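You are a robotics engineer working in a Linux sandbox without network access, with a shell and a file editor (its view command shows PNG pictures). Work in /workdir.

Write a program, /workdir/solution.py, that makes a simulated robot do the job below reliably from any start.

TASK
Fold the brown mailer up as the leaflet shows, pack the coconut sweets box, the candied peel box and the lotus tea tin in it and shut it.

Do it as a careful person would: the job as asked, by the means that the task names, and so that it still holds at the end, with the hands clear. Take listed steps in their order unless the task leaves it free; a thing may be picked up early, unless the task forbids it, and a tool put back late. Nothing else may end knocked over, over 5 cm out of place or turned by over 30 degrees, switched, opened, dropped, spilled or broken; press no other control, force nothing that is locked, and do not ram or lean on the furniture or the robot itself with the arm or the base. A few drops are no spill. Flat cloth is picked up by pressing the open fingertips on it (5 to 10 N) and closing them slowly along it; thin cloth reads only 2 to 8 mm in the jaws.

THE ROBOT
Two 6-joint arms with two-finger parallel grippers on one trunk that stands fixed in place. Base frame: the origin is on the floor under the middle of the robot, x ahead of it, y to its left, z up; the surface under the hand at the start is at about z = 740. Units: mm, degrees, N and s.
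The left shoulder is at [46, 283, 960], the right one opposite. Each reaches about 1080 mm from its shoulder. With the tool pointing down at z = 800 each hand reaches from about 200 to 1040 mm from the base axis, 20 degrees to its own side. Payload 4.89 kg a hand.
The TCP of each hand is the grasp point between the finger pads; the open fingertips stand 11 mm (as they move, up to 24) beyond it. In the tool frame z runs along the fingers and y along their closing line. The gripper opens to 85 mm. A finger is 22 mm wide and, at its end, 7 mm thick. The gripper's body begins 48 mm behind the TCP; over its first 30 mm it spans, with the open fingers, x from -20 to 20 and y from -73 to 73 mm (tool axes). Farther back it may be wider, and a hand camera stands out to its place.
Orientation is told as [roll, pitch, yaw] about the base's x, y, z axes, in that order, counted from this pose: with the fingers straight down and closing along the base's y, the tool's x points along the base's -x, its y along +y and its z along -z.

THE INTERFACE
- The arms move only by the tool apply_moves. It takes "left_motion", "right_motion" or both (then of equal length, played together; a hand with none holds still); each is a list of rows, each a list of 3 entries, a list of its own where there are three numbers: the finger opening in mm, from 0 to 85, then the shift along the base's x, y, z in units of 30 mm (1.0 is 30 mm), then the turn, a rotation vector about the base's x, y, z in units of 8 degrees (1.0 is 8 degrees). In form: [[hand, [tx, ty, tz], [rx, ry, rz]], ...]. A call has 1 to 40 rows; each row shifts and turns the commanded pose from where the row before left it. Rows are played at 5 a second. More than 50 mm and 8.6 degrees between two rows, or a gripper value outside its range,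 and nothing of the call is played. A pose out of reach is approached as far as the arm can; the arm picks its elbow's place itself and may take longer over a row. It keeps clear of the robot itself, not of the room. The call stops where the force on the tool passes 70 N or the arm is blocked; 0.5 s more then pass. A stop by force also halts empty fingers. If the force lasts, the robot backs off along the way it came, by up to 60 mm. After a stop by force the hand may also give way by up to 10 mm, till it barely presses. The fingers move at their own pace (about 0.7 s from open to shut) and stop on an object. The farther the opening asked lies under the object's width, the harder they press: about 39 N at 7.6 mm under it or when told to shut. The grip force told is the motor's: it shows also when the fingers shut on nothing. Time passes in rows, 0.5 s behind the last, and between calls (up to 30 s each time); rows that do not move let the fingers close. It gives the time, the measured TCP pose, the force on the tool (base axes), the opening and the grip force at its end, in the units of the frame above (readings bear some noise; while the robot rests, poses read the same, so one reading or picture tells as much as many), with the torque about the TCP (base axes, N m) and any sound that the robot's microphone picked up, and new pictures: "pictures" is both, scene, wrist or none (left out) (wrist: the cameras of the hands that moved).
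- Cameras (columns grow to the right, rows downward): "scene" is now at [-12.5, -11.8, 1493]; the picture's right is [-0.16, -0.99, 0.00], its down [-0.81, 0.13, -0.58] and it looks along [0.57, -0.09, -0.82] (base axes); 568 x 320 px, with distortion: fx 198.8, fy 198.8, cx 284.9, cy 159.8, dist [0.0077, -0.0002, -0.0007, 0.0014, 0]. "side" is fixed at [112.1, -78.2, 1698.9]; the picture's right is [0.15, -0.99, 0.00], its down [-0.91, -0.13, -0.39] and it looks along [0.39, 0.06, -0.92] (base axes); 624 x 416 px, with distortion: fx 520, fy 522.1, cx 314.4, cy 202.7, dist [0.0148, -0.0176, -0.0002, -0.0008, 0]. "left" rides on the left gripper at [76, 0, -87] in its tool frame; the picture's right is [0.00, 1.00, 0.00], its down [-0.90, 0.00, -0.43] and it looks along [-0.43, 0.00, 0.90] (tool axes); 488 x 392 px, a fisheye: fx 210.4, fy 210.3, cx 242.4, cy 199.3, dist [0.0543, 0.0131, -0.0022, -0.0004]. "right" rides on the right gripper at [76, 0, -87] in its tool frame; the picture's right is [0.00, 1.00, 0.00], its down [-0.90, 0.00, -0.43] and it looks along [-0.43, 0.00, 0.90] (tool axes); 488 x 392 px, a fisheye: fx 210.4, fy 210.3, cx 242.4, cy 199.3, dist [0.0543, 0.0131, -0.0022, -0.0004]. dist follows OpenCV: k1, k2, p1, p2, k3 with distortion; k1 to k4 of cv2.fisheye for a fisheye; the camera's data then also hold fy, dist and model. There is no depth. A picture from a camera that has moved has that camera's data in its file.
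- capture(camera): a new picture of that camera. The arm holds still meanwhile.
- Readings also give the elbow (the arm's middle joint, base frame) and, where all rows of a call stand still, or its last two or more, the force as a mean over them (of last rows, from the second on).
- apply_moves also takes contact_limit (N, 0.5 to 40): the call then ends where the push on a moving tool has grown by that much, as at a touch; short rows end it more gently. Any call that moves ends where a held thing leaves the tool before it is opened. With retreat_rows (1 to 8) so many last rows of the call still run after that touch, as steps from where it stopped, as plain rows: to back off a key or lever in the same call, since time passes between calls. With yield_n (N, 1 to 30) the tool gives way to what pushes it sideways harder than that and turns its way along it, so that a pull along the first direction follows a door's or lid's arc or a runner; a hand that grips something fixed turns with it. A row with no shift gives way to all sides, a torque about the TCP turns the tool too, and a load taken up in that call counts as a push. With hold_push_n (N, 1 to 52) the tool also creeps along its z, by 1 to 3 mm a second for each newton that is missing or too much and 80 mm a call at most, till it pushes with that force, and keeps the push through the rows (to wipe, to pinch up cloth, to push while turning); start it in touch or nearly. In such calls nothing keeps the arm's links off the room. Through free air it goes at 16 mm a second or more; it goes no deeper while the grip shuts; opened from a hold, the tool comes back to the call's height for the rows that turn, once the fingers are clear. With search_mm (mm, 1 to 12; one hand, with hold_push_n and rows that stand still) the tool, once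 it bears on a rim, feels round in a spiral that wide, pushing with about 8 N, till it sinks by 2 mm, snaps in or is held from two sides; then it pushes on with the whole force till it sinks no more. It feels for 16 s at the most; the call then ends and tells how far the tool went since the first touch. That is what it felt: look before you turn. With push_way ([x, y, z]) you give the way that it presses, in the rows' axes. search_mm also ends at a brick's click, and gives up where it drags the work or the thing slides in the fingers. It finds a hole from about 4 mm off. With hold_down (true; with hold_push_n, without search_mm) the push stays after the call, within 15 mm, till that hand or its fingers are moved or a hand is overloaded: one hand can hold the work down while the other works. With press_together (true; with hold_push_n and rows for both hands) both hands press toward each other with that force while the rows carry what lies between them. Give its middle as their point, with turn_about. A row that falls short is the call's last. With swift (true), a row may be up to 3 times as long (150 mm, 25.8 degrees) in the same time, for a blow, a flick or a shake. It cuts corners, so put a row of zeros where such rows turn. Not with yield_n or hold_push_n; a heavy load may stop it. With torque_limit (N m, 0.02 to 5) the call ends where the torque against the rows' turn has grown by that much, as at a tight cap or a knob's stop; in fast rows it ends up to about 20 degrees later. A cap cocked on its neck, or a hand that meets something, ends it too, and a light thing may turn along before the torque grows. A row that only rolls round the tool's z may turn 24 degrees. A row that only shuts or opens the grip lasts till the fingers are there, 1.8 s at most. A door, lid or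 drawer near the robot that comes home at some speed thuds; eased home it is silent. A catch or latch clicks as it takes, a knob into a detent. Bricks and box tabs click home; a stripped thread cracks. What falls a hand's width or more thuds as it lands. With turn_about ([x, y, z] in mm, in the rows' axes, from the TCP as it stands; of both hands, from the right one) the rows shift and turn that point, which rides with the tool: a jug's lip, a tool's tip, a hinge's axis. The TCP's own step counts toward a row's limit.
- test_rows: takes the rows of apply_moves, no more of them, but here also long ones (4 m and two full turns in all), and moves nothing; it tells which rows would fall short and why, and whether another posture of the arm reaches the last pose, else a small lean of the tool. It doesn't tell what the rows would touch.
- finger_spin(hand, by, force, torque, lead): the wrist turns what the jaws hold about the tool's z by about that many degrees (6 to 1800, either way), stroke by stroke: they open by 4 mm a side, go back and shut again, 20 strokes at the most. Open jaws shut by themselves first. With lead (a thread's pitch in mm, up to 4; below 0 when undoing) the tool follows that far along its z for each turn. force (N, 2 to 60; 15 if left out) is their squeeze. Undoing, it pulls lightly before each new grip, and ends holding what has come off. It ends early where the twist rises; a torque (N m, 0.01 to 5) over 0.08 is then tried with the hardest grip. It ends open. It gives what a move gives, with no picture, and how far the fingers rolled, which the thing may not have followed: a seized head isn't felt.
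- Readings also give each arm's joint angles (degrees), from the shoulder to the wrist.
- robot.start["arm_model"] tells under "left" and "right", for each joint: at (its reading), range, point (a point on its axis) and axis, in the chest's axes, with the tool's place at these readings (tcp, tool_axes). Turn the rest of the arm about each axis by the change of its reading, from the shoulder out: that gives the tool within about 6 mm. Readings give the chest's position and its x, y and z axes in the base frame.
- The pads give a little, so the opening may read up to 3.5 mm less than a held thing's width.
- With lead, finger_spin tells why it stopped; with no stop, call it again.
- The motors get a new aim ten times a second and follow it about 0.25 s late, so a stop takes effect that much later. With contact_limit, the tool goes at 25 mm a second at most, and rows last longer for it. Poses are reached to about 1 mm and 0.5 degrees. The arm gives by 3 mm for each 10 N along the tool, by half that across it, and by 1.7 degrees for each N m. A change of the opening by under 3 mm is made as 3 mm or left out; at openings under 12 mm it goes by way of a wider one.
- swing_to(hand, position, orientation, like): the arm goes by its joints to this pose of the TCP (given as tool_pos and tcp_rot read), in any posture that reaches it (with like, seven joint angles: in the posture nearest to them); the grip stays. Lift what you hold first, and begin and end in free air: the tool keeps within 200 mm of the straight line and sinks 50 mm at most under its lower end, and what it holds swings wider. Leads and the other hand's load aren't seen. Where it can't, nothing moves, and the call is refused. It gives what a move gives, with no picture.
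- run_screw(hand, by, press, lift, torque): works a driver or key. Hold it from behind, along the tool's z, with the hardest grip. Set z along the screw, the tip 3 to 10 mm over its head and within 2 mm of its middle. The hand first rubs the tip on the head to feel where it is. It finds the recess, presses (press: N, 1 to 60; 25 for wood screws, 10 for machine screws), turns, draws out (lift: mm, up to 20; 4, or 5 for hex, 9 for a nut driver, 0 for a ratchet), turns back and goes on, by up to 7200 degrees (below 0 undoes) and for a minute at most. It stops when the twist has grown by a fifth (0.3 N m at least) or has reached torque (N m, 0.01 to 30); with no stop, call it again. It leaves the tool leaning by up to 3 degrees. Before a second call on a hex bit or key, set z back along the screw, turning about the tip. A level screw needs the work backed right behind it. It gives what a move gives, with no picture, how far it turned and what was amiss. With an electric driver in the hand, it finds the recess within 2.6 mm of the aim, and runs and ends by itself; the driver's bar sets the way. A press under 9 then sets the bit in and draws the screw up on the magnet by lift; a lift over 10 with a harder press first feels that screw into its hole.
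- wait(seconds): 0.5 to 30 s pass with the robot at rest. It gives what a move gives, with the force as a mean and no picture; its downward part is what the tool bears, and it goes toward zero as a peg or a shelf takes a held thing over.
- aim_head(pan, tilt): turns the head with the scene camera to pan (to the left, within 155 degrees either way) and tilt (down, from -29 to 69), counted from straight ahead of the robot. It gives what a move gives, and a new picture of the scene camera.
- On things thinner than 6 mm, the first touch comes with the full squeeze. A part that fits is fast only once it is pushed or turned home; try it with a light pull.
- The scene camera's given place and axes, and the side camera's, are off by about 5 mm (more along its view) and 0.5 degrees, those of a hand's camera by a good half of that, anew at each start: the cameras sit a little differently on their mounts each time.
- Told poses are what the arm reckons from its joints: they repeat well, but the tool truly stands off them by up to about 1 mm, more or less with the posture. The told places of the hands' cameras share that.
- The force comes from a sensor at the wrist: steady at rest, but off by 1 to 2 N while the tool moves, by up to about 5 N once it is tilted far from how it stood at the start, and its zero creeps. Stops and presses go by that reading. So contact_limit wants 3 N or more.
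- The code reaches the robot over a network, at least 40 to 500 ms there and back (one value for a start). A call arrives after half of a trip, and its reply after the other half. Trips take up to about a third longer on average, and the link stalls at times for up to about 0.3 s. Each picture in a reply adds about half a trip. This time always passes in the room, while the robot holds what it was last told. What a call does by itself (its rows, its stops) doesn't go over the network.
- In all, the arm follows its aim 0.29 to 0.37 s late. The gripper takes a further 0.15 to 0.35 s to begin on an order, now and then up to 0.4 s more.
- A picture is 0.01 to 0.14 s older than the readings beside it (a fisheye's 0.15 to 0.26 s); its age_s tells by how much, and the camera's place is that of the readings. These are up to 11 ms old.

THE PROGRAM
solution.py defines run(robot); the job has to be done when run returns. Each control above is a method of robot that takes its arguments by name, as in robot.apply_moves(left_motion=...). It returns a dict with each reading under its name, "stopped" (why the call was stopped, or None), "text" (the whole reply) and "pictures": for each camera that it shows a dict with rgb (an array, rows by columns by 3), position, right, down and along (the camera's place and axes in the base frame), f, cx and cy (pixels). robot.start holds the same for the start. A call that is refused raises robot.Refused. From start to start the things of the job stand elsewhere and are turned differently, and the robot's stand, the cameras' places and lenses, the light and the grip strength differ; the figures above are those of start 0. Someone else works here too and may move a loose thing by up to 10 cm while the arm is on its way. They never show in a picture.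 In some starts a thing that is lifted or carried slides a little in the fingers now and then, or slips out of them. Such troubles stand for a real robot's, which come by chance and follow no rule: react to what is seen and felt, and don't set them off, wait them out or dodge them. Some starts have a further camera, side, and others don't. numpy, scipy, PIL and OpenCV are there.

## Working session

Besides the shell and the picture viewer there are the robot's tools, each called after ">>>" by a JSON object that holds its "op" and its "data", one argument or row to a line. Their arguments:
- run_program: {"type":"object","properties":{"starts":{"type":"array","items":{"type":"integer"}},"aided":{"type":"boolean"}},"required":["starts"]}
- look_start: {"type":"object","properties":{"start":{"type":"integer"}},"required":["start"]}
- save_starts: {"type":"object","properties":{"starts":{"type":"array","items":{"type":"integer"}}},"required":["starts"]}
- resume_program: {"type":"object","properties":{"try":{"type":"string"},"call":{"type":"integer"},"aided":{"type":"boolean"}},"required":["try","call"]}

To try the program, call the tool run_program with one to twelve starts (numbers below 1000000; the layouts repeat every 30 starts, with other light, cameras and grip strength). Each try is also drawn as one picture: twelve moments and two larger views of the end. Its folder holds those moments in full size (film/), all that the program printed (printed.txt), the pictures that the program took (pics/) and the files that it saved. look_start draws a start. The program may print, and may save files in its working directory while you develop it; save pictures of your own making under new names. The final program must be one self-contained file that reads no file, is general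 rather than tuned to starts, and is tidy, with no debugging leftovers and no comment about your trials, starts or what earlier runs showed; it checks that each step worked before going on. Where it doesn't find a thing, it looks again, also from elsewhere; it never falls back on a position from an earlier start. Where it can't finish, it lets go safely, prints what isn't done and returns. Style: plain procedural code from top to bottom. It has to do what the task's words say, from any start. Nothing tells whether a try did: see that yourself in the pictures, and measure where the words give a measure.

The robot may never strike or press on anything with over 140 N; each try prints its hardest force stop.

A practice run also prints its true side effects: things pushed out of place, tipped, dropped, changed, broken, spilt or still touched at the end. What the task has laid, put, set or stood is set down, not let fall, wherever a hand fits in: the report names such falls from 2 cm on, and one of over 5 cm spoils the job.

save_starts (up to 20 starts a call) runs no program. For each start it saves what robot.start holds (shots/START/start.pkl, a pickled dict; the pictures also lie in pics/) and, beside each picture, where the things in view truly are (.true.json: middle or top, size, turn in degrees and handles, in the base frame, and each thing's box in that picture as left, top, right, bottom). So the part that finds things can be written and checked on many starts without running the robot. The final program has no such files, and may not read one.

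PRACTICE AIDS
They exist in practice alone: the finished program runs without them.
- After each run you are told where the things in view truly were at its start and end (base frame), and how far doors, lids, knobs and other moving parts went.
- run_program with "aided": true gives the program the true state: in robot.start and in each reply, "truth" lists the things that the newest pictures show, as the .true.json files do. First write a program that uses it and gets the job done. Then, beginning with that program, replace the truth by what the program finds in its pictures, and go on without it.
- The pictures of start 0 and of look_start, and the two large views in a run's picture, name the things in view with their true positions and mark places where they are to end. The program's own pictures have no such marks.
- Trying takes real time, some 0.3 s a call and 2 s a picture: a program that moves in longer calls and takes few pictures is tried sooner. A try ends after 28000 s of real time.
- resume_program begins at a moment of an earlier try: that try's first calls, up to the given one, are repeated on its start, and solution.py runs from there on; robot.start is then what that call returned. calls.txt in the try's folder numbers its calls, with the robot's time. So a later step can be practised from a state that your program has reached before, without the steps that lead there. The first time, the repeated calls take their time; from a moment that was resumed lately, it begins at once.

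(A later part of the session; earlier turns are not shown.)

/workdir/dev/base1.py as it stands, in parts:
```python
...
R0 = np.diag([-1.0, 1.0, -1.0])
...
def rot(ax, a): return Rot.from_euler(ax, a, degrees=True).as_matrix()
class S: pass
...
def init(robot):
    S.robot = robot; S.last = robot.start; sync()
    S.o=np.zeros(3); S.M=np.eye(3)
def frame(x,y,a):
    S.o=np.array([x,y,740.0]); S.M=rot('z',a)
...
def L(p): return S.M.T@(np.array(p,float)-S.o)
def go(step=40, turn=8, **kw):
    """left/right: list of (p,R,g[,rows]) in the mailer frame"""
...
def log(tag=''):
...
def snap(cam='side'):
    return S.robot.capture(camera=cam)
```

>>> {"op": "run_program", "data": {
  "starts": [0],
  "aided": true
}}

```text
start 0: the program ran to its end; ended at 50 s after 20 calls; force stops 0; side effects: gift is still touched; picture: runs/006_start0/film.png
truly, at the start (base frame, mm): brown mailer middle [441.0, -40.0, 741.0], turned -87.0 degrees; coconut sweets box middle [439.0, 266.0, 751.0], turned -151.0 degrees; brown mailer inside top [445.0, -40.0, 743.0], turned -87.0 degrees; candied peel box middle [508.0, -287.0, 750.0], turned 49.0 degrees; lotus tea tin middle [658.0, -246.0, 752.0], turned 50.0 degrees; filter housing middle [601.0, -378.0, 807.0], turned -90.0 degrees; filter housing middle [496.0, -378.0, 807.0], turned -90.0 degrees; filter housing middle [391.0, -378.0, 807.0], turned -90.0 degrees; yellow end piece middle [571.0, -458.0, 747.0], turned -90.0 degrees; yellow end piece middle [481.0, -458.0, 747.0], turned -90.0 degrees; brown mailer left lid wing middle [585.0, 68.0, 741.0], turned to 0.0 degrees (shut 90.0, open 0.0); brown mailer left back ear middle [509.0, 74.0, 741.0], turned to 0.0 degrees (shut 90.0, open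 0.0); yellow end piece middle [391.0, -458.0, 747.0], turned -90.0 degrees; leaflet middle [785.0, 15.0, 873.0], turned -90.0 degrees; brown mailer left inner wall middle [432.0, 139.0, 741.0], turned to -0.0 degrees (shut 90.0, open 0.0); brown mailer right inner wall middle [449.0, -219.0, 741.0], turned to 0.0 degrees (shut 90.0, open 0.0)
truly, at the end (base frame, mm): brown mailer middle [441.0, -40.0, 741.0], turned -87.0 degrees; coconut sweets box middle [439.0, 266.0, 751.0], turned -151.0 degrees; brown mailer inside top [445.0, -40.0, 743.0], turned -87.0 degrees; candied peel box middle [508.0, -287.0, 750.0], turned 49.0 degrees; lotus tea tin middle [658.0, -246.0, 752.0], turned 50.0 degrees; brown mailer left outer wall middle [435.0, 80.0, 742.0], turned to 0.0 degrees (shut 90.0, open 0.0); brown mailer left back ear middle [509.0, 74.0, 742.0], turned to 0.0 degrees (shut 90.0, open 0.0); brown mailer front wall middle [366.0, -44.0, 742.0], turned to 0.0 degrees (shut 90.0, open 0.0); brown mailer left wall top middle [433.0, 110.0, 742.0], turned to -0.0 degrees (shut 90.0, open 0.0); brown mailer back wall middle [516.0, -36.0, 741.0], turned to 0.0 degrees (shut 90.0, open 0.0); brown mailer right front ear middle [372.0, -155.0, 742.0], turned to -0.0 degrees (shut 90.0, open 0.0); brown mailer left front ear middle [361.0, 67.0, 742.0], turned to 0.0 degrees (shut 90.0, open 0.0); brown mailer left inner wall middle [432.0, 138.0, 742.0], turned to -0.0 degrees (shut 90.0, open 0.0); brown mailer left lid wing middle [585.0, 68.0, 741.0], turned to 0.0 degrees (shut 90.0, open 0.0); brown mailer lid middle [590.0, -33.0, 741.0], turned to -0.0 degrees (shut 90.0, open 0.0); brown mailer right outer wall middle [447.0, -160.0, 741.0], turned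 to -0.0 degrees (shut 90.0, open 0.0)
truly, parts that move: brown mailer left lid wing turns from 90 (shut) to 0 (open) degrees: 0 at the start, 0 to 0 on the way, 0 at the end; brown mailer left back ear turns from 90 (shut) to 0 (open) degrees: 0 at the start, 0 to 0 on the way, 0 at the end; brown mailer left inner wall turns from 90 (shut) to 0 (open) degrees: -0 at the start, -0 to -0 on the way, -0 at the end; brown mailer right inner wall turns from 90 (shut) to 0 (open) degrees: 0 at the start, 0 to 0 on the way, 0 at the end; brown mailer left outer wall turns from 90 (shut) to 0 (open) degrees: -0 at the start, -0 to -0 on the way, 0 at the end; brown mailer front wall turns from 90 (shut) to 0 (open) degrees: 0 at the start, 0 to 0 on the way, 0 at the end; brown mailer left wall top turns from 90 (shut) to 0 (open) degrees: -0 at the start, -0 to -0 on the way, -0 at the end; brown mailer right front ear turns from 90 (shut) to 0 (open) degrees: -0 at the start, -0 to -0 on the way, -0 at the end
l:[25.0, 69.5, 26.1] F[-0.1, -0.2, 1.3] g0.0 r:[-121.0, -39.8, 27.3] F[0.0, 0.4, -0.2] g0.0
      BW=0 FW=0 LBE=0 LFE=0 LIW=-0 LLW=0 LOW=0 LWT=-0 L=-0 RFE=-0 ROW=0 M=[441.0, -40.0, 741.0],-87.0,0
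[10] t=11.1 l:[25.0, 69.5, 26.1] F[-0.3, -0.2, 1.4] g0.0 r:[-120.1, -40.0, 32.6] F[-0.2, -0.1, -0.4] g0.0
      BW=0 FW=0 LBE=0 LFE=0 LIW=-0 LLW=-0 LOW=0 LWT=-0 L=-0 RFE=-0 ROW=0 M=[441.0, -40.0, 741.0],-87.0,0
[20] t=12.7 l:[25.0, 69.5, 26.1] F[0.0, 0.0, 1.2] g0.0 r:[-117.9, -40.4, 42.3] F[0.1, -0.2, -0.4] g0.0
      BW=0 FW=0 LBE=0 LFE=0 LIW=-0 LLW=-0 LOW=0 LWT=-0 L=-0 RFE=-0 ROW=0 M=[441.0, -40.0, 741.0],-87.0,0
[30] t=14.2 l:[25.0, 69.5, 26.2] F[0.2, -0.3, 1.0] g0.0 r:[-112.6, -39.5, 51.8] F[-0.6, 0.5, -0.3] g0.0
      BW=0 FW=0 LBE=0 LFE=0 LIW=-0 LLW=-0 LOW=0 LWT=-0 L=-0 RFE=-0 ROW=0 M=[441.0, -40.0, 741.0],-87.0,0
[40] t=15.8 l:[25.0, 69.5, 26.1] F[-0.0, -0.7, 1.1] g0.0 r:[-106.8, -39.9, 60.0] F[0.2, 0.2, 0.4] g0.0
      BW=0 FW=0 LBE=0 LFE=0 LIW=-0 LLW=-0 LOW=0 LWT=-0 L=-0 RFE=-0 ROW=0 M=[441.0, -40.0, 741.0],-87.0,0
[50] t=17.4 l:[25.1, 69.5, 26.1] F[-0.0, -0.3, 1.0] g0.0 r:[-98.9, -39.6, 67.7] F[-0.3, 0.4, 0.8] g0.0
      BW=0 FW=0 LBE=0 LFE=0 LIW=-0 LLW=-0 LOW=0 LWT=-0 L=-0 RFE=-0 ROW=0 M=[441.0, -40.0, 741.0],-87.0,0
[-85] t=18.8 l:[25.0, 69.5, 26.2] F[-0.4, -0.3, 1.1] g0.0 r:[-86.5, -39.8, 64.1] F[-0.4, 0.4, 0.1] g0.0
      BW=0 FW=0 LBE=0 LFE=0 LIW=-0 LLW=-0 LOW=0 LWT=-0 L=-0 RFE=-0 ROW=0 M=[441.0, -40.0, 741.0],-87.0,0
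[-75] t=20.0 l:[25.0, 69.5, 26.1] F[0.2, -0.1, 0.7] g0.0 r:[-75.9, -39.8, 64.2] F[-0.3, -0.2, 0.1] g0.0
      BW=0 FW=0 LBE=0 LFE=0 LIW=-0 LLW=-0 LOW=0 LWT=-0 L=-0 RFE=-0 ROW=0 M=[441.0, -40.0, 741.0],-87.0,0
[-62] t=21.3 l:[25.0, 69.5, 26.1] F[-0.2, -0.3, 1.2] g0.0 r:[-63.5, -39.6, 64.1] F[-0.1, 0.1, 0.2] g0.0
      BW=0 FW=0 LBE=0 LFE=0 LIW=-0 LLW=-0 LOW=0 LWT=-0 RFE=-0 ROW=0 RWT=-0 M=[441.0, -40.0, 741.0],-87.0,0
[back] t=23.4 l:[25.1, 69.5, 26.2] F[-0.2, 0.0, 0.8] g0.0 r:[-115.8, -39.3, 64.3] F[0.2, 0.4, 0.0] g0.0
      BW=0 FW=0 LBE=0 LFE=0 LIW=-0 LLW=-0 LOW=0 LWT=-0 L=-0 RFE=-0 ROW=-0 M=[441.0, -40.0, 741.0],-87.0,0
[wait] t=29.0 l:[25.1, 69.5, 26.2] F[0.5, -0.0, 0.9] g0.0 r:[-115.8, -39.2, 64.3] F[0.2, -0.1, 0.2] g0.0
      BW=0 FW=0 LBE=0 LFE=0 LIW=-0 LLW=-0 LOW=0 LWT=-0 L=-0 RFE=-0 ROW=-0 M=[441.0, -40.0, 741.0],-87.0,0
[wait] t=49.5 l:[25.1, 69.5, 26.1] F[0.1, -0.2, 1.1] g0.0 r:[-115.8, -39.2, 64.3] F[0.1, -0.1, 0.4] g0.0
      BW=0 FW=0 LBE=0 LFE=0 LIW=-0 LLW=0 LOW=0 LWT=-0 L=-0 RFE=-0 ROW=-0 M=[441.0, -40.0, 741.0],-87.0,0
```

```bash
cd /workdir; grep -v "BW=" runs/006_start0/printed.txt | head -12 | cut -c1-200; cat > dev/mont.py <<'EOF'
import sys,glob,cv2,numpy as np
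# mont.py run cam [x0 y0 x1 y1 scale cols first last]
r=glob.glob(f'/workdir/runs/{sys.argv[1]}*')[0]; cam=sys.argv[2]
a=[float(x) for x in sys.argv[3:]]
f=sorted(glob.glob(f'{r}/pics/*_{cam}.png'))
if len(a)>6: f=f[int(a[6]):(int(a[7]) if len(a)>7 else None)]
ims=[]
for x in f:
    im=cv2.imread(x)
    if a: im=cv2.resize(im[int(a[1]):int(a[3]),int(a[0]):int(a[2])],None,fx=a[4],fy=a[4],interpolation=cv2.INTER_CUBIC)
    cv2.putText(im,x.split('/')[-1][:3],(3,14),0,.5,(0,255,255),1); ims.append(im)
c=int(a[5]) if len(a)>5 else 3
while len(ims)%c: ims.append(ims[0]*0)
cv2.imwrite('/workdir/v/a.png',np.vstack([np.hstack(ims[i:i+c]) for i in range(0,len(ims),c)]))
EOF
python3 dev/mont.py 006 side 180 100 460 330 2 2 1 3
```

```text
[above] t=3.2 l:[24.9, 69.8, 45.0] F[0.1, -0.4, 0.3] g0.0 r:[-122.6, -40.7, 44.7] F[0.6, -0.1, -0.4] g0.0
STOP stopped in row 10 (left hand): the force on the tool changed by as much as was asked; the commanded pose now lies on the row's line, as far along as the tool got
[touch] t=5.7 l:[25.1, 69.4, 25.9] F[-0.8, -0.1, 2.4] g0.0 r:[-122.4, -40.6, 44.7] F[0.1, -0.2, 0.2] g0.0
[down] t=7.5 l:[25.1, 69.4, 25.9] F[0.6, -0.7, 3.2] g0.0 r:[-122.2, -40.6, 24.3] F[-1.3, -0.3, 4.8] g0.0
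STOP stopped in row 3 (right hand): the force on the tool changed by as much as was asked; the commanded pose now lies on the row's line, as far along as the tool got
[edge] t=8.7 l:[25.0, 69.5, 26.1] F[0.5, -0.4, 1.6] g0.0 r:[-121.0, -40.7, 24.6] F[1.2, -0.8, 3.0] g0.0
r 61.015609229071515
[5] t=10.0 l:[25.0, 69.5, 26.1] F[-0.1, -0.2, 1.3] g0.0 r:[-121.0, -39.8, 27.3] F[0.0, 0.4, -0.2] g0.0
[10] t=11.1 l:[25.0, 69.5, 26.1] F[-0.3, -0.2, 1.4] g0.0 r:[-120.1, -40.0, 32.6] F[-0.2, -0.1, -0.4] g0.0
[20] t=12.7 l:[25.0, 69.5, 26.1] F[0.0, 0.0, 1.2] g0.0 r:[-117.9, -40.4, 42.3] F[0.1, -0.2, -0.4] g0.0
[30] t=14.2 l:[25.0, 69.5, 26.2] F[0.2, -0.3, 1.0] g0.0 r:[-112.6, -39.5, 51.8] F[-0.6, 0.5, -0.3] g0.0
[40] t=15.8 l:[25.0, 69.5, 26.1] F[-0.0, -0.7, 1.1] g0.0 r:[-106.8, -39.9, 60.0] F[0.2, 0.2, 0.4] g0.0
```

View /workdir/v/a.png

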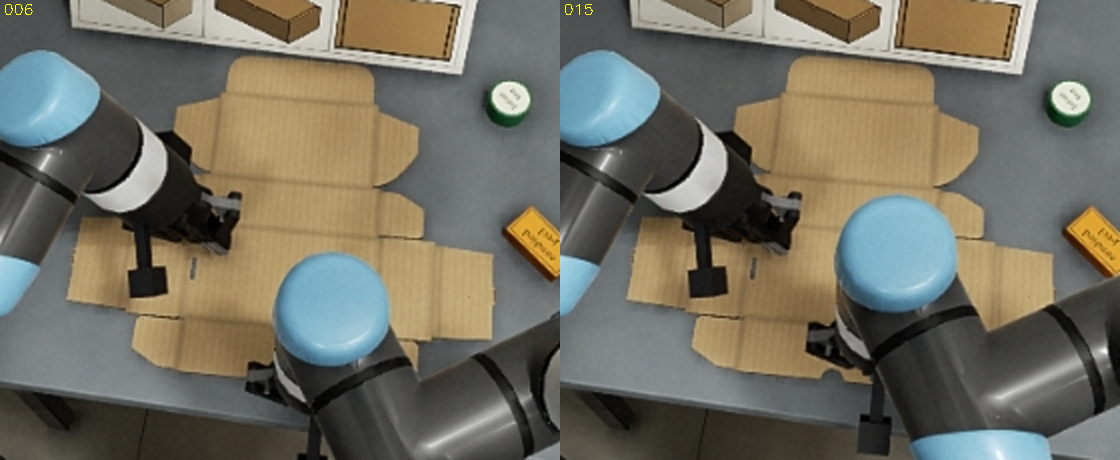

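```bash
cd /workdir; cat dev/base1.py > solution.py; cat >> solution.py <<'EOF'
def run(robot):
    import sys
    sys.stdout=open('log.txt','w')
    init(robot); frame(440.8,-40.2,2.9)
    RL=rot('x',-25)@rot('z',0)@R0
    go(left=((25,70,45),RL,0), right=((-122,-40,45),R0,0)); log('above')
    go(left=((25,70,22.5),RL,0),right=((-120,-40,24.6),R0,0),step=4); log('touch')
    for u in (-116,-114,-113,-112):
        go(right=((u,-40,24.6),R0,0),step=1); log(u)
    r=52
    for a in (5,10,20,30,40,50):
        rr=r-a*0.03
        go(right=((-49-rr*np.cos(np.radians(a))-11,-40,24.6+rr*np.sin(np.radians(a))),R0,0),step=3); log(a)
    snap()
    z=L(S.cmd['right'][0])[2]
    for u in (-85,-75,-62):
        go(right=((u,-40,z-3),R0,0),step=5); log(u)
    snap()
    go(right=((-115,-40,z-3),R0,0),step=10); log('back')
    S.last=robot.wait(seconds=5); log('wait')
    S.last=robot.wait(seconds=20); log('wait')
    snap()
    sys.stdout.close(); sys.stdout=sys.__stdout__
EOF
```

```text
(no output)
```

>>> {"op": "run_program", "data": {
  "starts": [0],
  "aided": true
}}

```text
start 0: the program ran to its end; ended at 50 s after 21 calls; force stops 0; side effects: gift is still touched; picture: runs/007_start0/film.png
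truly, at the start (base frame, mm): brown mailer middle [441.0, -40.0, 741.0], turned -87.0 degrees; coconut sweets box middle [439.0, 266.0, 751.0], turned -151.0 degrees; brown mailer inside top [445.0, -40.0, 743.0], turned -87.0 degrees; candied peel box middle [508.0, -287.0, 750.0], turned 49.0 degrees; lotus tea tin middle [658.0, -246.0, 752.0], turned 50.0 degrees; filter housing middle [601.0, -378.0, 807.0], turned -90.0 degrees; filter housing middle [496.0, -378.0, 807.0], turned -90.0 degrees; filter housing middle [391.0, -378.0, 807.0], turned -90.0 degrees; yellow end piece middle [571.0, -458.0, 747.0], turned -90.0 degrees; yellow end piece middle [481.0, -458.0, 747.0], turned -90.0 degrees; brown mailer left lid wing middle [585.0, 68.0, 741.0], turned to 0.0 degrees (shut 90.0, open 0.0); brown mailer left back ear middle [509.0, 74.0, 741.0], turned to 0.0 degrees (shut 90.0, open 0.0); yellow end piece middle [391.0, -458.0, 747.0], turned -90.0 degrees; leaflet middle [785.0, 15.0, 873.0], turned -90.0 degrees; brown mailer left inner wall middle [432.0, 139.0, 741.0], turned to -0.0 degrees (shut 90.0, open 0.0); brown mailer right inner wall middle [449.0, -219.0, 741.0], turned to 0.0 degrees (shut 90.0, open 0.0)
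truly, at the end (base frame, mm): brown mailer middle [441.0, -40.0, 741.0], turned -87.0 degrees; coconut sweets box middle [439.0, 266.0, 751.0], turned -151.0 degrees; brown mailer inside top [445.0, -40.0, 743.0], turned -87.0 degrees; candied peel box middle [508.0, -287.0, 750.0], turned 49.0 degrees; lotus tea tin middle [658.0, -246.0, 752.0], turned 50.0 degrees; brown mailer left outer wall middle [435.0, 80.0, 741.0], turned to 0.0 degrees (shut 90.0, open 0.0); brown mailer left back ear middle [509.0, 74.0, 742.0], turned to 0.0 degrees (shut 90.0, open 0.0); brown mailer front wall middle [366.0, -44.0, 742.0], turned to 0.1 degrees (shut 90.0, open 0.0); brown mailer left wall top middle [433.0, 109.0, 742.0], turned to -0.0 degrees (shut 90.0, open 0.0); brown mailer back wall middle [516.0, -37.0, 741.0], turned to 0.0 degrees (shut 90.0, open 0.0); brown mailer right front ear middle [372.0, -155.0, 742.0], turned to -0.0 degrees (shut 90.0, open 0.0); brown mailer left front ear middle [361.0, 67.0, 742.0], turned to 0.0 degrees (shut 90.0, open 0.0); brown mailer left inner wall middle [432.0, 138.0, 742.0], turned to -0.0 degrees (shut 90.0, open 0.0); brown mailer left lid wing middle [585.0, 68.0, 741.0], turned to 0.0 degrees (shut 90.0, open 0.0); brown mailer lid middle [590.0, -33.0, 742.0], turned to -0.0 degrees (shut 90.0, open 0.0); brown mailer right outer wall middle [447.0, -160.0, 742.0], turned to 0.0 degrees (shut 90.0, open 0.0)
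truly, parts that move: brown mailer left lid wing turns from 90 (shut) to 0 (open) degrees: 0 at the start, 0 to 0 on the way, 0 at the end; brown mailer left back ear turns from 90 (shut) to 0 (open) degrees: 0 at the start, 0 to 0 on the way, 0 at the end; brown mailer left inner wall turns from 90 (shut) to 0 (open) degrees: -0 at the start, -0 to -0 on the way, -0 at the end; brown mailer right inner wall turns from 90 (shut) to 0 (open) degrees: 0 at the start, 0 to 0 on the way, 0 at the end; brown mailer left outer wall turns from 90 (shut) to 0 (open) degrees: -0 at the start, -0 to -0 on the way, 0 at the end; brown mailer front wall turns from 90 (shut) to 0 (open) degrees: 0 at the start, 0 to 0.1 on the way, 0.1 at the end; brown mailer left wall top turns from 90 (shut) to 0 (open) degrees: -0 at the start, -0 to -0 on the way, -0 at the end; brown mailer right front ear turns from 90 (shut) to 0 (open) degrees: -0 at the start, -0 to -0 on the way, -0 at the end
```

```bash
cd /workdir; cat $(ls -d runs/* | tail -1)/log.txt
```

```text
[above] t=3.2 l:[24.9, 69.8, 45.0] F[0.1, -0.4, 0.3] g0.0 r:[-122.6, -40.7, 44.7] F[0.6, -0.1, -0.4] g0.0
      BW=-0 FW=0 LBE=0 LFE=-0 LIW=-0 LLW=0 LOW=-0 LWT=-0 L=-0 RFE=-0 ROW=-0 M=[441.0, -40.0, 741.0],-87.0,0
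[touch] t=5.1 l:[25.1, 69.5, 25.2] F[-2.2, 0.8, 9.2] g0.0 r:[-121.1, -40.6, 24.4] F[-0.1, 0.4, 0.7] g0.0
      BW=0 FW=0 LBE=0 LFE=0 LIW=-0 LLW=0 LOW=0 LWT=-0 L=-0 RFE=-0 ROW=0 M=[441.0, -40.0, 741.0],-87.0,0
[-116] t=6.7 l:[25.1, 69.5, 25.2] F[-2.0, 0.3, 9.5] g0.0 r:[-116.8, -40.8, 24.4] F[-0.5, 0.0, 0.2] g0.0
      BW=0 FW=0 LBE=0 LFE=0 LIW=-0 LLW=0 LOW=0 LWT=-0 L=-0 RFE=-0 ROW=0 M=[441.0, -40.0, 741.0],-87.0,0
[-114] t=8.0 l:[25.1, 69.5, 25.2] F[-1.7, 0.3, 9.3] g0.0 r:[-114.7, -40.5, 24.3] F[-1.4, -0.2, 2.6] g0.0
      BW=0 FW=0 LBE=0 LFE=0 LIW=-0 LLW=0 LOW=0 LWT=-0 L=-0 RFE=-0 ROW=0 M=[441.0, -40.0, 741.0],-87.0,0
[-113] t=9.2 l:[25.1, 69.5, 25.2] F[-1.9, 0.6, 9.4] g0.0 r:[-113.8, -40.6, 24.3] F[-0.2, -0.5, 0.2] g0.0
      BW=0 FW=0 LBE=0 LFE=0 LIW=-0 LLW=0 LOW=0 LWT=-0 L=-0 RFE=-0 ROW=0 M=[441.0, -40.0, 741.0],-87.0,0
[-112] t=10.1 l:[25.1, 69.5, 25.2] F[-1.9, 0.6, 9.5] g0.0 r:[-113.0, -40.7, 24.7] F[-0.4, 0.2, 0.1] g0.0
      BW=0 FW=0 LBE=0 LFE=0 LIW=-0 LLW=0 LOW=0 LWT=-0 L=-0 RFE=-0 ROW=0 M=[441.0, -40.0, 741.0],-87.0,0
[5] t=11.3 l:[25.2, 69.5, 25.2] F[-1.9, 0.6, 9.4] g0.0 r:[-111.9, -40.8, 28.8] F[-0.0, -0.1, -0.2] g0.0
      BW=0 FW=0 LBE=0 LFE=0 LIW=-0 LLW=0 LOW=0 LWT=-0 L=-0 RFE=-0 ROW=0 M=[441.0, -40.0, 741.0],-87.0,0
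[10] t=12.4 l:[25.2, 69.5, 25.2] F[-1.8, 0.6, 9.1] g0.0 r:[-111.6, -40.3, 33.1] F[-0.1, 0.1, 0.0] g0.0
      BW=0 FW=0 LBE=0 LFE=0 LIW=-0 LLW=0 LOW=0 LWT=-0 L=-0 RFE=-0 ROW=-0 M=[441.0, -40.0, 741.0],-87.0,0
[20] t=13.8 l:[25.2, 69.5, 25.2] F[-1.6, 0.5, 9.3] g0.0 r:[-109.2, -41.2, 41.8] F[-0.2, -0.2, 0.1] g0.0
      BW=0 FW=0 LBE=0 LFE=0 LIW=-0 LLW=0 LOW=0 LWT=-0 L=-0 RFE=-0 ROW=-0 M=[441.0, -40.0, 741.0],-87.0,0
[30] t=15.2 l:[25.2, 69.5, 25.2] F[-1.9, 0.6, 9.7] g0.0 r:[-105.3, -41.0, 49.4] F[0.0, 0.1, -0.1] g0.0
      BW=0 FW=0 LBE=0 LFE=0 LIW=-0 LLW=0 LOW=0 LWT=-0 L=-0 RFE=-0 ROW=-0 M=[441.0, -40.0, 741.0],-87.0,0
[40] t=16.5 l:[25.2, 69.5, 25.2] F[-2.0, 0.3, 9.5] g0.0 r:[-99.8, -41.1, 57.0] F[-0.3, 0.1, -0.1] g0.0
      BW=0 FW=0 LBE=0 LFE=0 LIW=-0 LLW=0 LOW=0 LWT=-0 L=-0 RFE=-0 ROW=-0 M=[441.0, -40.0, 741.0],-87.0,0
[50] t=17.9 l:[25.3, 69.5, 25.2] F[-1.6, 0.5, 9.5] g0.0 r:[-93.1, -40.5, 63.4] F[0.0, 0.8, 0.1] g0.0
      BW=0 FW=0 LBE=0 LFE=0 LIW=-0 LLW=0 LOW=0 LWT=-0 L=-0 RFE=-0 ROW=-0 M=[441.0, -40.0, 741.0],-87.0,0
[-85] t=19.1 l:[25.3, 69.4, 25.2] F[-1.6, 0.3, 9.1] g0.0 r:[-85.5, -40.3, 60.2] F[0.2, -0.0, 0.4] g0.0
      BW=0 FW=0 LBE=0 LFE=0 LIW=-0 LLW=0 LOW=0 LWT=-0 L=-0 RFE=-0 ROW=-0 M=[441.0, -40.0, 741.0],-87.0,0
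[-75] t=20.3 l:[25.3, 69.4, 25.2] F[-1.6, 0.3, 9.7] g0.0 r:[-75.8, -40.2, 60.0] F[-0.5, -0.3, 0.3] g0.0
      BW=0 FW=0 LBE=0 LFE=0 LIW=-0 LLW=0 LOW=0 LWT=-0 L=-0 RFE=-0 ROW=-0 M=[441.0, -40.0, 741.0],-87.0,0
[-62] t=21.7 l:[25.3, 69.4, 25.2] F[-1.4, 0.3, 9.3] g0.0 r:[-62.8, -40.6, 60.4] F[-0.1, 0.3, 0.3] g0.0
      BW=0 FW=0 LBE=0 LFE=0 LIW=-0 LLW=0 LOW=0 LWT=-0 RFE=-0 ROW=0 RWT=-0 M=[441.0, -40.0, 741.0],-87.0,0
[back] t=23.7 l:[25.3, 69.4, 25.2] F[-1.7, 0.8, 9.3] g0.0 r:[-115.6, -40.5, 60.2] F[0.1, 0.1, -0.1] g0.0
      BW=0 FW=0 LBE=0 LFE=0 LIW=-0 LLW=0 LOW=0 LWT=-0 L=-0 RFE=-0 ROW=0 M=[441.0, -40.0, 741.0],-87.0,0
[wait] t=29.3 l:[25.4, 69.4, 25.2] F[-1.3, 0.3, 9.7] g0.0 r:[-115.6, -40.5, 60.3] F[0.2, -0.2, -0.2] g0.0
      BW=0 FW=0 LBE=0 LFE=0 LIW=-0 LLW=0 LOW=0 LWT=-0 L=-0 RFE=-0 ROW=0 M=[441.0, -40.0, 741.0],-87.0,0
[wait] t=49.9 l:[25.5, 69.4, 25.2] F[-0.9, 0.0, 9.0] g0.0 r:[-115.6, -40.5, 60.3] F[-0.4, 0.1, 0.1] g0.0
      BW=0 FW=0 LBE=0 LFE=0 LIW=-0 LLW=0 LOW=0 LWT=-0 L=-0 RFE=-0 ROW=0 M=[441.0, -40.0, 741.0],-87.0,0
```

```bash
cd /workdir; cat >> dev/base1.py <<'EOF'
def run(robot):
    import sys,traceback
    sys.stdout=open('log.txt','w')
    try:
        init(robot); main(robot)
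    except Exception:
        print(traceback.format_exc())
    sys.stdout.close(); sys.stdout=sys.__stdout__
def Rzy(z,x):
    z=np.array(z,float); z/=np.linalg.norm(z); x=np.array(x,float); x=x-z*(x@z); x/=np.linalg.norm(x)
    return np.column_stack([x,np.cross(z,x),z])
EOF
cat dev/base1.py > solution.py; cat >> solution.py <<'EOF'
def main(robot):
    frame(440.8,-40.2,2.9)
    RL=rot('x',-25)@rot('z',0)@R0
    go(left=((25,70,45),RL,0), right=((-122,-40,45),R0,0))
    go(left=((25,70,22.5),RL,0),right=((-120,-40,24.6),R0,0),step=4); log('touch')
    for u in (-112,-111,-110,-109,-108,-107,-106):
        go(right=((u,-40,24.6),R0,0),step=1); log(u)
    go(right=((-125,-40,24.6),R0,0),step=5)
    # the left camera looks at the right hand
    RC=Rzy((0,-1,0.45),(0,0,1))
    go(left=((0,120,120),RL,85),right=((-50,-60,200),R0,0))
    go(left=((-50,45,170),RC,85),right=((-50,-60,200),R0,0)); snap('left'); print(S.last['text'])
    go(right=((-50,-60,200),rot('z',90)@R0,0)); snap('left');  print(S.last['text'])
    go(right=((-50,-80,200),rot('z',90)@R0,40)); snap('left'); print(S.last['text'])
    go(right=((-50,-100,200),rot('z',90)@R0,85)); snap('left'); print(S.last['text'])
    snap('side')
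EOF
```

```text
(no output)
```

>>> {"op": "run_program", "data": {
  "starts": [0]
}}

```text
start 0: the program ran to its end; ended at 29 s after 20 calls; force stops 0; side effects: none; picture: runs/008_start0/film.png
truly, at the start (base frame, mm): brown mailer middle [441.0, -40.0, 741.0], turned -87.0 degrees; coconut sweets box middle [439.0, 266.0, 751.0], turned -151.0 degrees; brown mailer inside top [445.0, -40.0, 743.0], turned -87.0 degrees; candied peel box middle [508.0, -287.0, 750.0], turned 49.0 degrees; lotus tea tin middle [658.0, -246.0, 752.0], turned 50.0 degrees; filter housing middle [601.0, -378.0, 807.0], turned -90.0 degrees; filter housing middle [496.0, -378.0, 807.0], turned -90.0 degrees; filter housing middle [391.0, -378.0, 807.0], turned -90.0 degrees; yellow end piece middle [571.0, -458.0, 747.0], turned -90.0 degrees; yellow end piece middle [481.0, -458.0, 747.0], turned -90.0 degrees; brown mailer left lid wing middle [585.0, 68.0, 741.0], turned to 0.0 degrees (shut 90.0, open 0.0); brown mailer left back ear middle [509.0, 74.0, 741.0], turned to 0.0 degrees (shut 90.0, open 0.0); yellow end piece middle [391.0, -458.0, 747.0], turned -90.0 degrees; leaflet middle [785.0, 15.0, 873.0], turned -90.0 degrees; brown mailer left inner wall middle [432.0, 139.0, 741.0], turned to -0.0 degrees (shut 90.0, open 0.0); brown mailer right inner wall middle [449.0, -219.0, 741.0], turned to 0.0 degrees (shut 90.0, open 0.0)
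truly, at the end (base frame, mm): brown mailer middle [443.0, -40.0, 742.0], turned -86.0 degrees; coconut sweets box middle [439.0, 266.0, 751.0], turned -151.0 degrees; brown mailer inside top [447.0, -40.0, 743.0], turned -86.0 degrees; candied peel box middle [508.0, -287.0, 750.0], turned 49.0 degrees; lotus tea tin middle [658.0, -246.0, 752.0], turned 50.0 degrees; brown mailer front wall middle [368.0, -45.0, 742.0], turned to 0.0 degrees (shut 90.0, open 0.0); brown mailer left front ear middle [361.0, 65.0, 742.0], turned to 0.0 degrees (shut 90.0, open 0.0); brown mailer left outer wall middle [434.0, 80.0, 742.0], turned to 0.0 degrees (shut 90.0, open 0.0); brown mailer right front ear middle [377.0, -156.0, 742.0], turned to 0.0 degrees (shut 90.0, open 0.0); brown mailer right outer wall middle [452.0, -159.0, 742.0], turned to 0.0 degrees (shut 90.0, open 0.0); brown mailer left wall top middle [432.0, 110.0, 742.0], turned to -0.0 degrees (shut 90.0, open 0.0); brown mailer right wall top middle [454.0, -189.0, 742.0], turned to -0.0 degrees (shut 90.0, open 0.0); brown mailer right inner wall middle [456.0, -218.0, 742.0], turned to -0.0 degrees (shut 90.0, open 0.0); brown mailer back wall middle [518.0, -34.0, 741.0], turned to 0.0 degrees (shut 90.0, open 0.0); brown mailer left back ear middle [509.0, 76.0, 742.0], turned to 0.0 degrees (shut 90.0, open 0.0); brown mailer left inner wall middle [430.0, 139.0, 742.0], turned to -0.0 degrees (shut 90.0, open 0.0)
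truly, parts that move: brown mailer left lid wing turns from 90 (shut) to 0 (open) degrees: 0 at the start, 0 to 0 on the way, 0 at the end; brown mailer left back ear turns from 90 (shut) to 0 (open) degrees: 0 at the start, 0 to 0 on the way, 0 at the end; brown mailer left inner wall turns from 90 (shut) to 0 (open) degrees: -0 at the start, -0 to -0 on the way, -0 at the end; brown mailer right inner wall turns from 90 (shut) to 0 (open) degrees: 0 at the start, 0 to 0 on the way, -0 at the end; brown mailer left outer wall turns from 90 (shut) to 0 (open) degrees: -0 at the start, -0 to -0 on the way, 0 at the end; brown mailer front wall turns from 90 (shut) to 0 (open) degrees: 0 at the start, 0 to 0 on the way, 0 at the end; brown mailer left wall top turns from 90 (shut) to 0 (open) degrees: -0 at the start, -0 to -0 on the way, -0 at the end; brown mailer right front ear turns from 90 (shut) to 0 (open) degrees: -0 at the start, -0 to -0 on the way, 0 at the end
```

```bash
cd /workdir; R=$(ls -d runs/* | tail -1); grep -E "^\[|STOP|right_tool_pos|right_tcp|right_finger" $R/log.txt; python3 dev/mont.py ${R:5:3} left 0 0 488 392 1.6 2 1
```

```text
[touch] t=5.1 l:[25.1, 69.5, 25.2] F[-2.2, 0.8, 9.2] g0.0 r:[-121.1, -40.6, 24.4] F[-0.1, 0.4, 0.7] g0.0
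[-112] t=7.5 l:[25.1, 69.5, 25.2] F[-2.3, 0.7, 9.3] g0.0 r:[-113.1, -40.3, 24.5] F[-0.4, 0.5, 0.1] g0.0
[-111] t=8.6 l:[25.1, 69.5, 25.2] F[-1.9, 1.0, 9.5] g0.0 r:[-112.3, -40.8, 24.3] F[-2.6, 0.2, 2.3] g0.0
[-110] t=9.8 l:[25.5, 69.5, 25.2] F[-0.7, 0.3, 8.8] g0.0 r:[-111.5, -40.5, 24.6] F[-2.9, -0.7, 0.6] g0.0
[-109] t=10.7 l:[25.8, 69.6, 25.1] F[-0.4, 0.5, 9.2] g0.0 r:[-111.1, -40.2, 24.5] F[-3.7, -1.1, 0.4] g0.0
[-108] t=11.9 l:[26.2, 69.7, 25.1] F[1.5, 0.4, 8.8] g0.0 r:[-109.7, -40.6, 24.6] F[-4.4, -2.2, 0.8] g0.0
[-107] t=13.1 l:[26.3, 69.7, 25.0] F[1.4, 0.7, 9.3] g0.0 r:[-108.9, -40.4, 24.5] F[-4.3, -1.9, 1.2] g0.0
[-106] t=14.2 l:[26.5, 69.7, 25.0] F[2.5, 1.0, 9.0] g0.0 r:[-108.0, -40.8, 24.4] F[-4.9, -1.9, 1.4] g0.0
STOP stopped in row 15 (left hand): the arm was blocked (forearm on something outside); the commanded pose is now the measured one
right_tool_pos: [392.9, -102.9, 939.7]
right_tcp_rot: [0.0, 0.0, 2.8]
right_finger_gap: 0.0
right_tool_pos: [394.2, -103.1, 939.6]
right_tcp_rot: [0.0, 0.0, 92.7]
right_finger_gap: 0.0
right_tool_pos: [395.5, -122.8, 939.8]
right_tcp_rot: [0.0, 0.0, 92.7]
right_finger_gap: 40.0
right_tool_pos: [396.3, -143.1, 939.7]
right_tcp_rot: [0.0, -0.1, 92.8]
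right_finger_gap: 84.8
```

View /workdir/v/a.png

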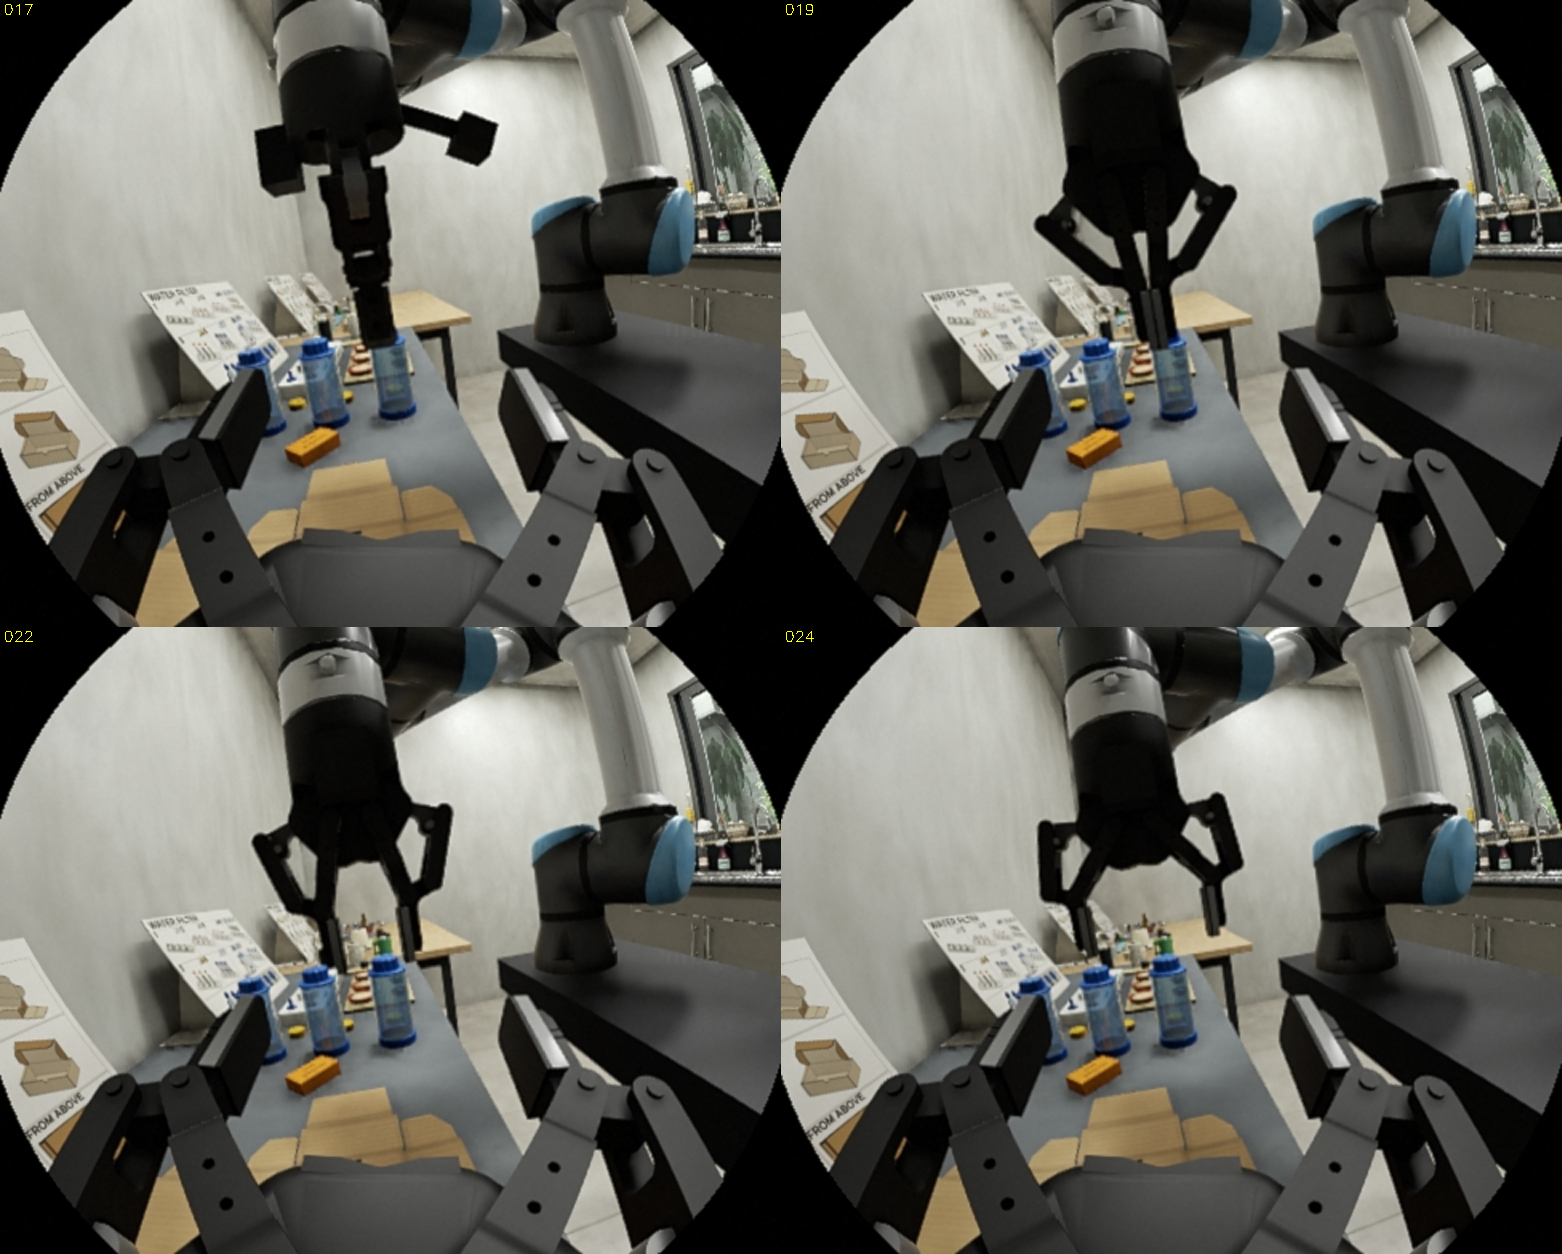

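```bash
cd /workdir; cat dev/base1.py > solution.py; cat >> solution.py <<'EOF'
def main(robot):
    frame(440.8,-40.2,2.9)
    RL=rot('x',-30)@rot('z',0)@R0
    go(left=((30,15,45),RL,0), right=((-122,-30,45),R0,0))
    go(left=((30,15,20.5),RL,0),right=((-120,-30,24.6),R0,0),step=4); log('touch')
    go(right=((-108.5,-30,24.6),R0,0),step=2); log('push')
    r=48.5
    for a in (5,10,20,30,40,50):
        rr=r+a*0.02
        go(right=((-49-rr*np.cos(np.radians(a))-11,-30,24.6+53*np.sin(np.radians(a))),R0,0),step=3); log(a)
    snap()
    z=L(S.cmd['right'][0])[2]
    for u in (-85,-75,-62):
        go(right=((u,-30,z-3),R0,0),step=5); log(u)
    snap()
    go(right=((-115,-30,z-3),R0,0),step=10); log('back')
    S.last=robot.wait(seconds=20); log('wait')
    snap()
EOF
```

```text
(no output)
```

>>> {"op": "run_program", "data": {
  "starts": [0],
  "aided": true
}}

```text
start 0: the program ran to its end; ended at 42 s after 17 calls; force stops 0; side effects: gift is still touched; picture: runs/009_start0/film.png
truly, at the start (base frame, mm): brown mailer middle [441.0, -40.0, 741.0], turned -87.0 degrees; coconut sweets box middle [439.0, 266.0, 751.0], turned -151.0 degrees; brown mailer inside top [445.0, -40.0, 743.0], turned -87.0 degrees; candied peel box middle [508.0, -287.0, 750.0], turned 49.0 degrees; lotus tea tin middle [658.0, -246.0, 752.0], turned 50.0 degrees; filter housing middle [601.0, -378.0, 807.0], turned -90.0 degrees; filter housing middle [496.0, -378.0, 807.0], turned -90.0 degrees; filter housing middle [391.0, -378.0, 807.0], turned -90.0 degrees; yellow end piece middle [571.0, -458.0, 747.0], turned -90.0 degrees; yellow end piece middle [481.0, -458.0, 747.0], turned -90.0 degrees; brown mailer left lid wing middle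 [585.0, 68.0, 741.0], turned to 0.0 degrees (shut 90.0, open 0.0); brown mailer left back ear middle [509.0, 74.0, 741.0], turned to 0.0 degrees (shut 90.0, open 0.0); yellow end piece middle [391.0, -458.0, 747.0], turned -90.0 degrees; leaflet middle [785.0, 15.0, 873.0], turned -90.0 degrees; brown mailer left inner wall middle [432.0, 139.0, 741.0], turned to -0.0 degrees (shut 90.0, open 0.0); brown mailer right inner wall middle [449.0, -219.0, 741.0], turned to 0.0 degrees (shut 90.0, open 0.0)
truly, at the end (base frame, mm): brown mailer middle [443.0, -40.0, 741.0], turned -87.0 degrees; coconut sweets box middle [439.0, 266.0, 751.0], turned -151.0 degrees; brown mailer inside top [447.0, -40.0, 743.0], turned -87.0 degrees; candied peel box middle [508.0, -287.0, 750.0], turned 49.0 degrees; lotus tea tin middle [658.0, -246.0, 752.0], turned 50.0 degrees; brown mailer back wall middle [518.0, -36.0, 741.0], turned to 0.0 degrees (shut 90.0, open 0.0); brown mailer front wall middle [368.0, -45.0, 742.0], turned to 0.8 degrees (shut 90.0, open 0.0); brown mailer left back ear middle [510.0, 75.0, 742.0], turned to 0.0 degrees (shut 90.0, open 0.0); brown mailer right front ear middle [375.0, -155.0, 742.0], turned to 0.0 degrees (shut 90.0, open 0.0); brown mailer left outer wall middle [436.0, 79.0, 742.0], turned to 0.0 degrees (shut 90.0, open 0.0); brown mailer lid middle [592.0, -32.0, 741.0], turned to -0.0 degrees (shut 90.0, open 0.0); brown mailer right back ear middle [523.0, -147.0, 742.0], turned to 0.0 degrees (shut 90.0, open 0.0); brown mailer right outer wall middle [450.0, -160.0, 741.0], turned to 0.0 degrees (shut 90.0, open 0.0); brown mailer left wall top middle [434.0, 109.0, 742.0], turned to -0.0 degrees (shut 90.0, open 0.0); brown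 mailer left front ear middle [363.0, 66.0, 742.0], turned to 0.0 degrees (shut 90.0, open 0.0); brown mailer left lid wing middle [587.0, 69.0, 741.0], turned to 0.0 degrees (shut 90.0, open 0.0)
truly, parts that move: brown mailer left lid wing turns from 90 (shut) to 0 (open) degrees: 0 at the start, 0 to 0 on the way, 0 at the end; brown mailer left back ear turns from 90 (shut) to 0 (open) degrees: 0 at the start, 0 to 0 on the way, 0 at the end; brown mailer left inner wall turns from 90 (shut) to 0 (open) degrees: -0 at the start, -0 to -0 on the way, -0 at the end; brown mailer right inner wall turns from 90 (shut) to 0 (open) degrees: 0 at the start, 0 to 0 on the way, 0 at the end; brown mailer back wall turns from 90 (shut) to 0 (open) degrees: -0 at the start, -0 to -0 on the way, 0 at the end; brown mailer front wall turns from 90 (shut) to 0 (open) degrees: 0 at the start, 0 to 3.1 on the way, 0.8 at the end; brown mailer right front ear turns from 90 (shut) to 0 (open) degrees: -0 at the start, -0 to -0 on the way, 0 at the end; brown mailer left outer wall turns from 90 (shut) to 0 (open) degrees: -0 at the start, -0 to -0 on the way, 0 at the end
```

```bash
cd /workdir; R=$(ls -d runs/* | tail -1); cat $R/log.txt
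```

```text
[touch] t=5.3 l:[30.4, 14.9, 24.5] F[-2.1, 0.4, 10.5] g0.0 r:[-120.5, -30.8, 24.7] F[0.0, 0.4, 0.0] g0.0
      BW=0 FW=-0 LBE=0 LFE=0 LLW=0 LOW=0 LWT=-0 L=-0 RBE=0 RFE=0 ROW=0 M=[441.0, -40.0, 741.0],-87.0,0
[push] t=7.3 l:[31.3, 15.2, 24.5] F[0.8, 0.8, 9.7] g0.0 r:[-110.1, -31.0, 24.5] F[-5.3, -0.6, 1.2] g0.0
      BW=0 FW=-0 LBE=0 LFE=0 LLW=0 LOW=0 LWT=-0 L=0 RBE=0 RFE=0 ROW=0 M=[443.0, -40.0, 741.0],-87.0,0
[5] t=8.4 l:[31.5, 15.1, 24.5] F[1.4, 0.7, 9.8] g0.0 r:[-109.6, -31.1, 28.4] F[-3.8, -0.4, -1.0] g0.0
      BW=0 FW=3 LBE=0 LFE=0 LLW=0 LOW=0 LWT=-0 L=-0 RBE=0 RFE=0 ROW=0 M=[443.0, -40.0, 741.0],-87.0,0
[10] t=9.6 l:[31.5, 15.1, 24.5] F[1.2, 0.5, 9.7] g0.0 r:[-108.3, -30.8, 34.0] F[-0.1, 0.2, 0.3] g0.0
      BW=0 FW=1 LBE=0 LFE=0 LLW=0 LOW=0 LWT=-0 L=-0 RBE=0 RFE=0 ROW=0 M=[443.0, -40.0, 741.0],-87.0,0
[20] t=11.1 l:[31.5, 15.1, 24.5] F[0.9, 0.4, 9.9] g0.0 r:[-105.8, -31.7, 42.2] F[-0.2, 0.3, -0.4] g0.0
      BW=0 FW=1 LBE=0 LFE=0 LLW=0 LOW=0 LWT=-0 L=-0 RBE=0 RFE=0 ROW=0 M=[443.0, -40.0, 741.0],-87.0,0
[30] t=12.7 l:[31.5, 15.1, 24.5] F[1.2, 0.9, 10.0] g0.0 r:[-102.4, -31.7, 50.7] F[0.1, -0.3, 0.1] g0.0
      BW=0 FW=1 LBE=0 LFE=0 LLW=0 LOW=0 LWT=-0 L=-0 RBE=0 RFE=0 ROW=0 M=[443.0, -40.0, 741.0],-87.0,0
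[40] t=14.0 l:[31.5, 15.1, 24.5] F[1.6, 0.2, 9.6] g0.0 r:[-98.1, -31.3, 58.5] F[-0.4, 0.2, -0.4] g0.0
      BW=0 FW=1 LBE=0 LFE=0 LLW=0 LOW=0 LWT=-0 L=-0 RBE=0 RFE=0 ROW=0 M=[443.0, -40.0, 741.0],-87.0,0
[50] t=15.4 l:[31.5, 15.1, 24.5] F[1.2, 0.4, 9.8] g0.0 r:[-91.8, -31.9, 65.1] F[-0.5, 0.2, 0.4] g0.0
      BW=0 FW=1 LBE=0 LFE=0 LLW=0 LOW=0 LWT=-0 L=-0 RBE=0 RFE=0 ROW=0 M=[443.0, -40.0, 741.0],-87.0,0
[-85] t=16.7 l:[31.5, 15.1, 24.5] F[0.7, 0.7, 9.7] g0.0 r:[-84.8, -31.1, 61.6] F[0.2, 0.2, 0.1] g0.0
      BW=0 FW=1 LBE=0 LFE=0 LLW=0 LOW=0 LWT=-0 L=-0 RBE=0 RFE=0 ROW=0 M=[443.0, -40.0, 741.0],-87.0,0
[-75] t=18.0 l:[31.4, 15.1, 24.5] F[0.8, 0.7, 9.6] g0.0 r:[-75.0, -31.2, 61.7] F[-0.2, 0.2, 0.4] g0.0
      BW=0 FW=1 LBE=0 LFE=0 LLW=0 LOW=0 LWT=-0 L=-0 RBE=0 RFE=0 ROW=0 M=[443.0, -40.0, 741.0],-87.0,0
[-62] t=19.4 l:[31.4, 15.1, 24.5] F[1.2, 0.4, 10.0] g0.0 r:[-62.7, -31.2, 61.9] F[0.0, 0.0, 0.4] g0.0
      BW=0 FW=1 LBE=0 LFE=0 LOW=0 LWT=-0 L=-0 RBE=0 RFE=0 ROW=0 RWT=-0 M=[443.0, -40.0, 741.0],-87.0,0
[back] t=21.4 l:[31.4, 15.0, 24.5] F[1.4, 0.6, 9.6] g0.0 r:[-114.9, -30.9, 62.0] F[0.0, 0.3, 0.1] g0.0
      BW=0 FW=1 LBE=0 LFE=0 LLW=0 LOW=0 LWT=-0 L=-0 RBE=0 RFE=0 ROW=0 M=[443.0, -40.0, 741.0],-87.0,0
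[wait] t=42.0 l:[31.3, 14.9, 24.5] F[0.6, 0.3, 10.4] g0.0 r:[-114.9, -30.8, 62.0] F[0.2, 0.1, 0.5] g0.0
      BW=0 FW=1 LBE=0 LFE=0 LLW=0 LOW=0 LWT=-0 L=-0 RBE=0 RFE=0 ROW=0 M=[443.0, -40.0, 741.0],-87.0,0
```

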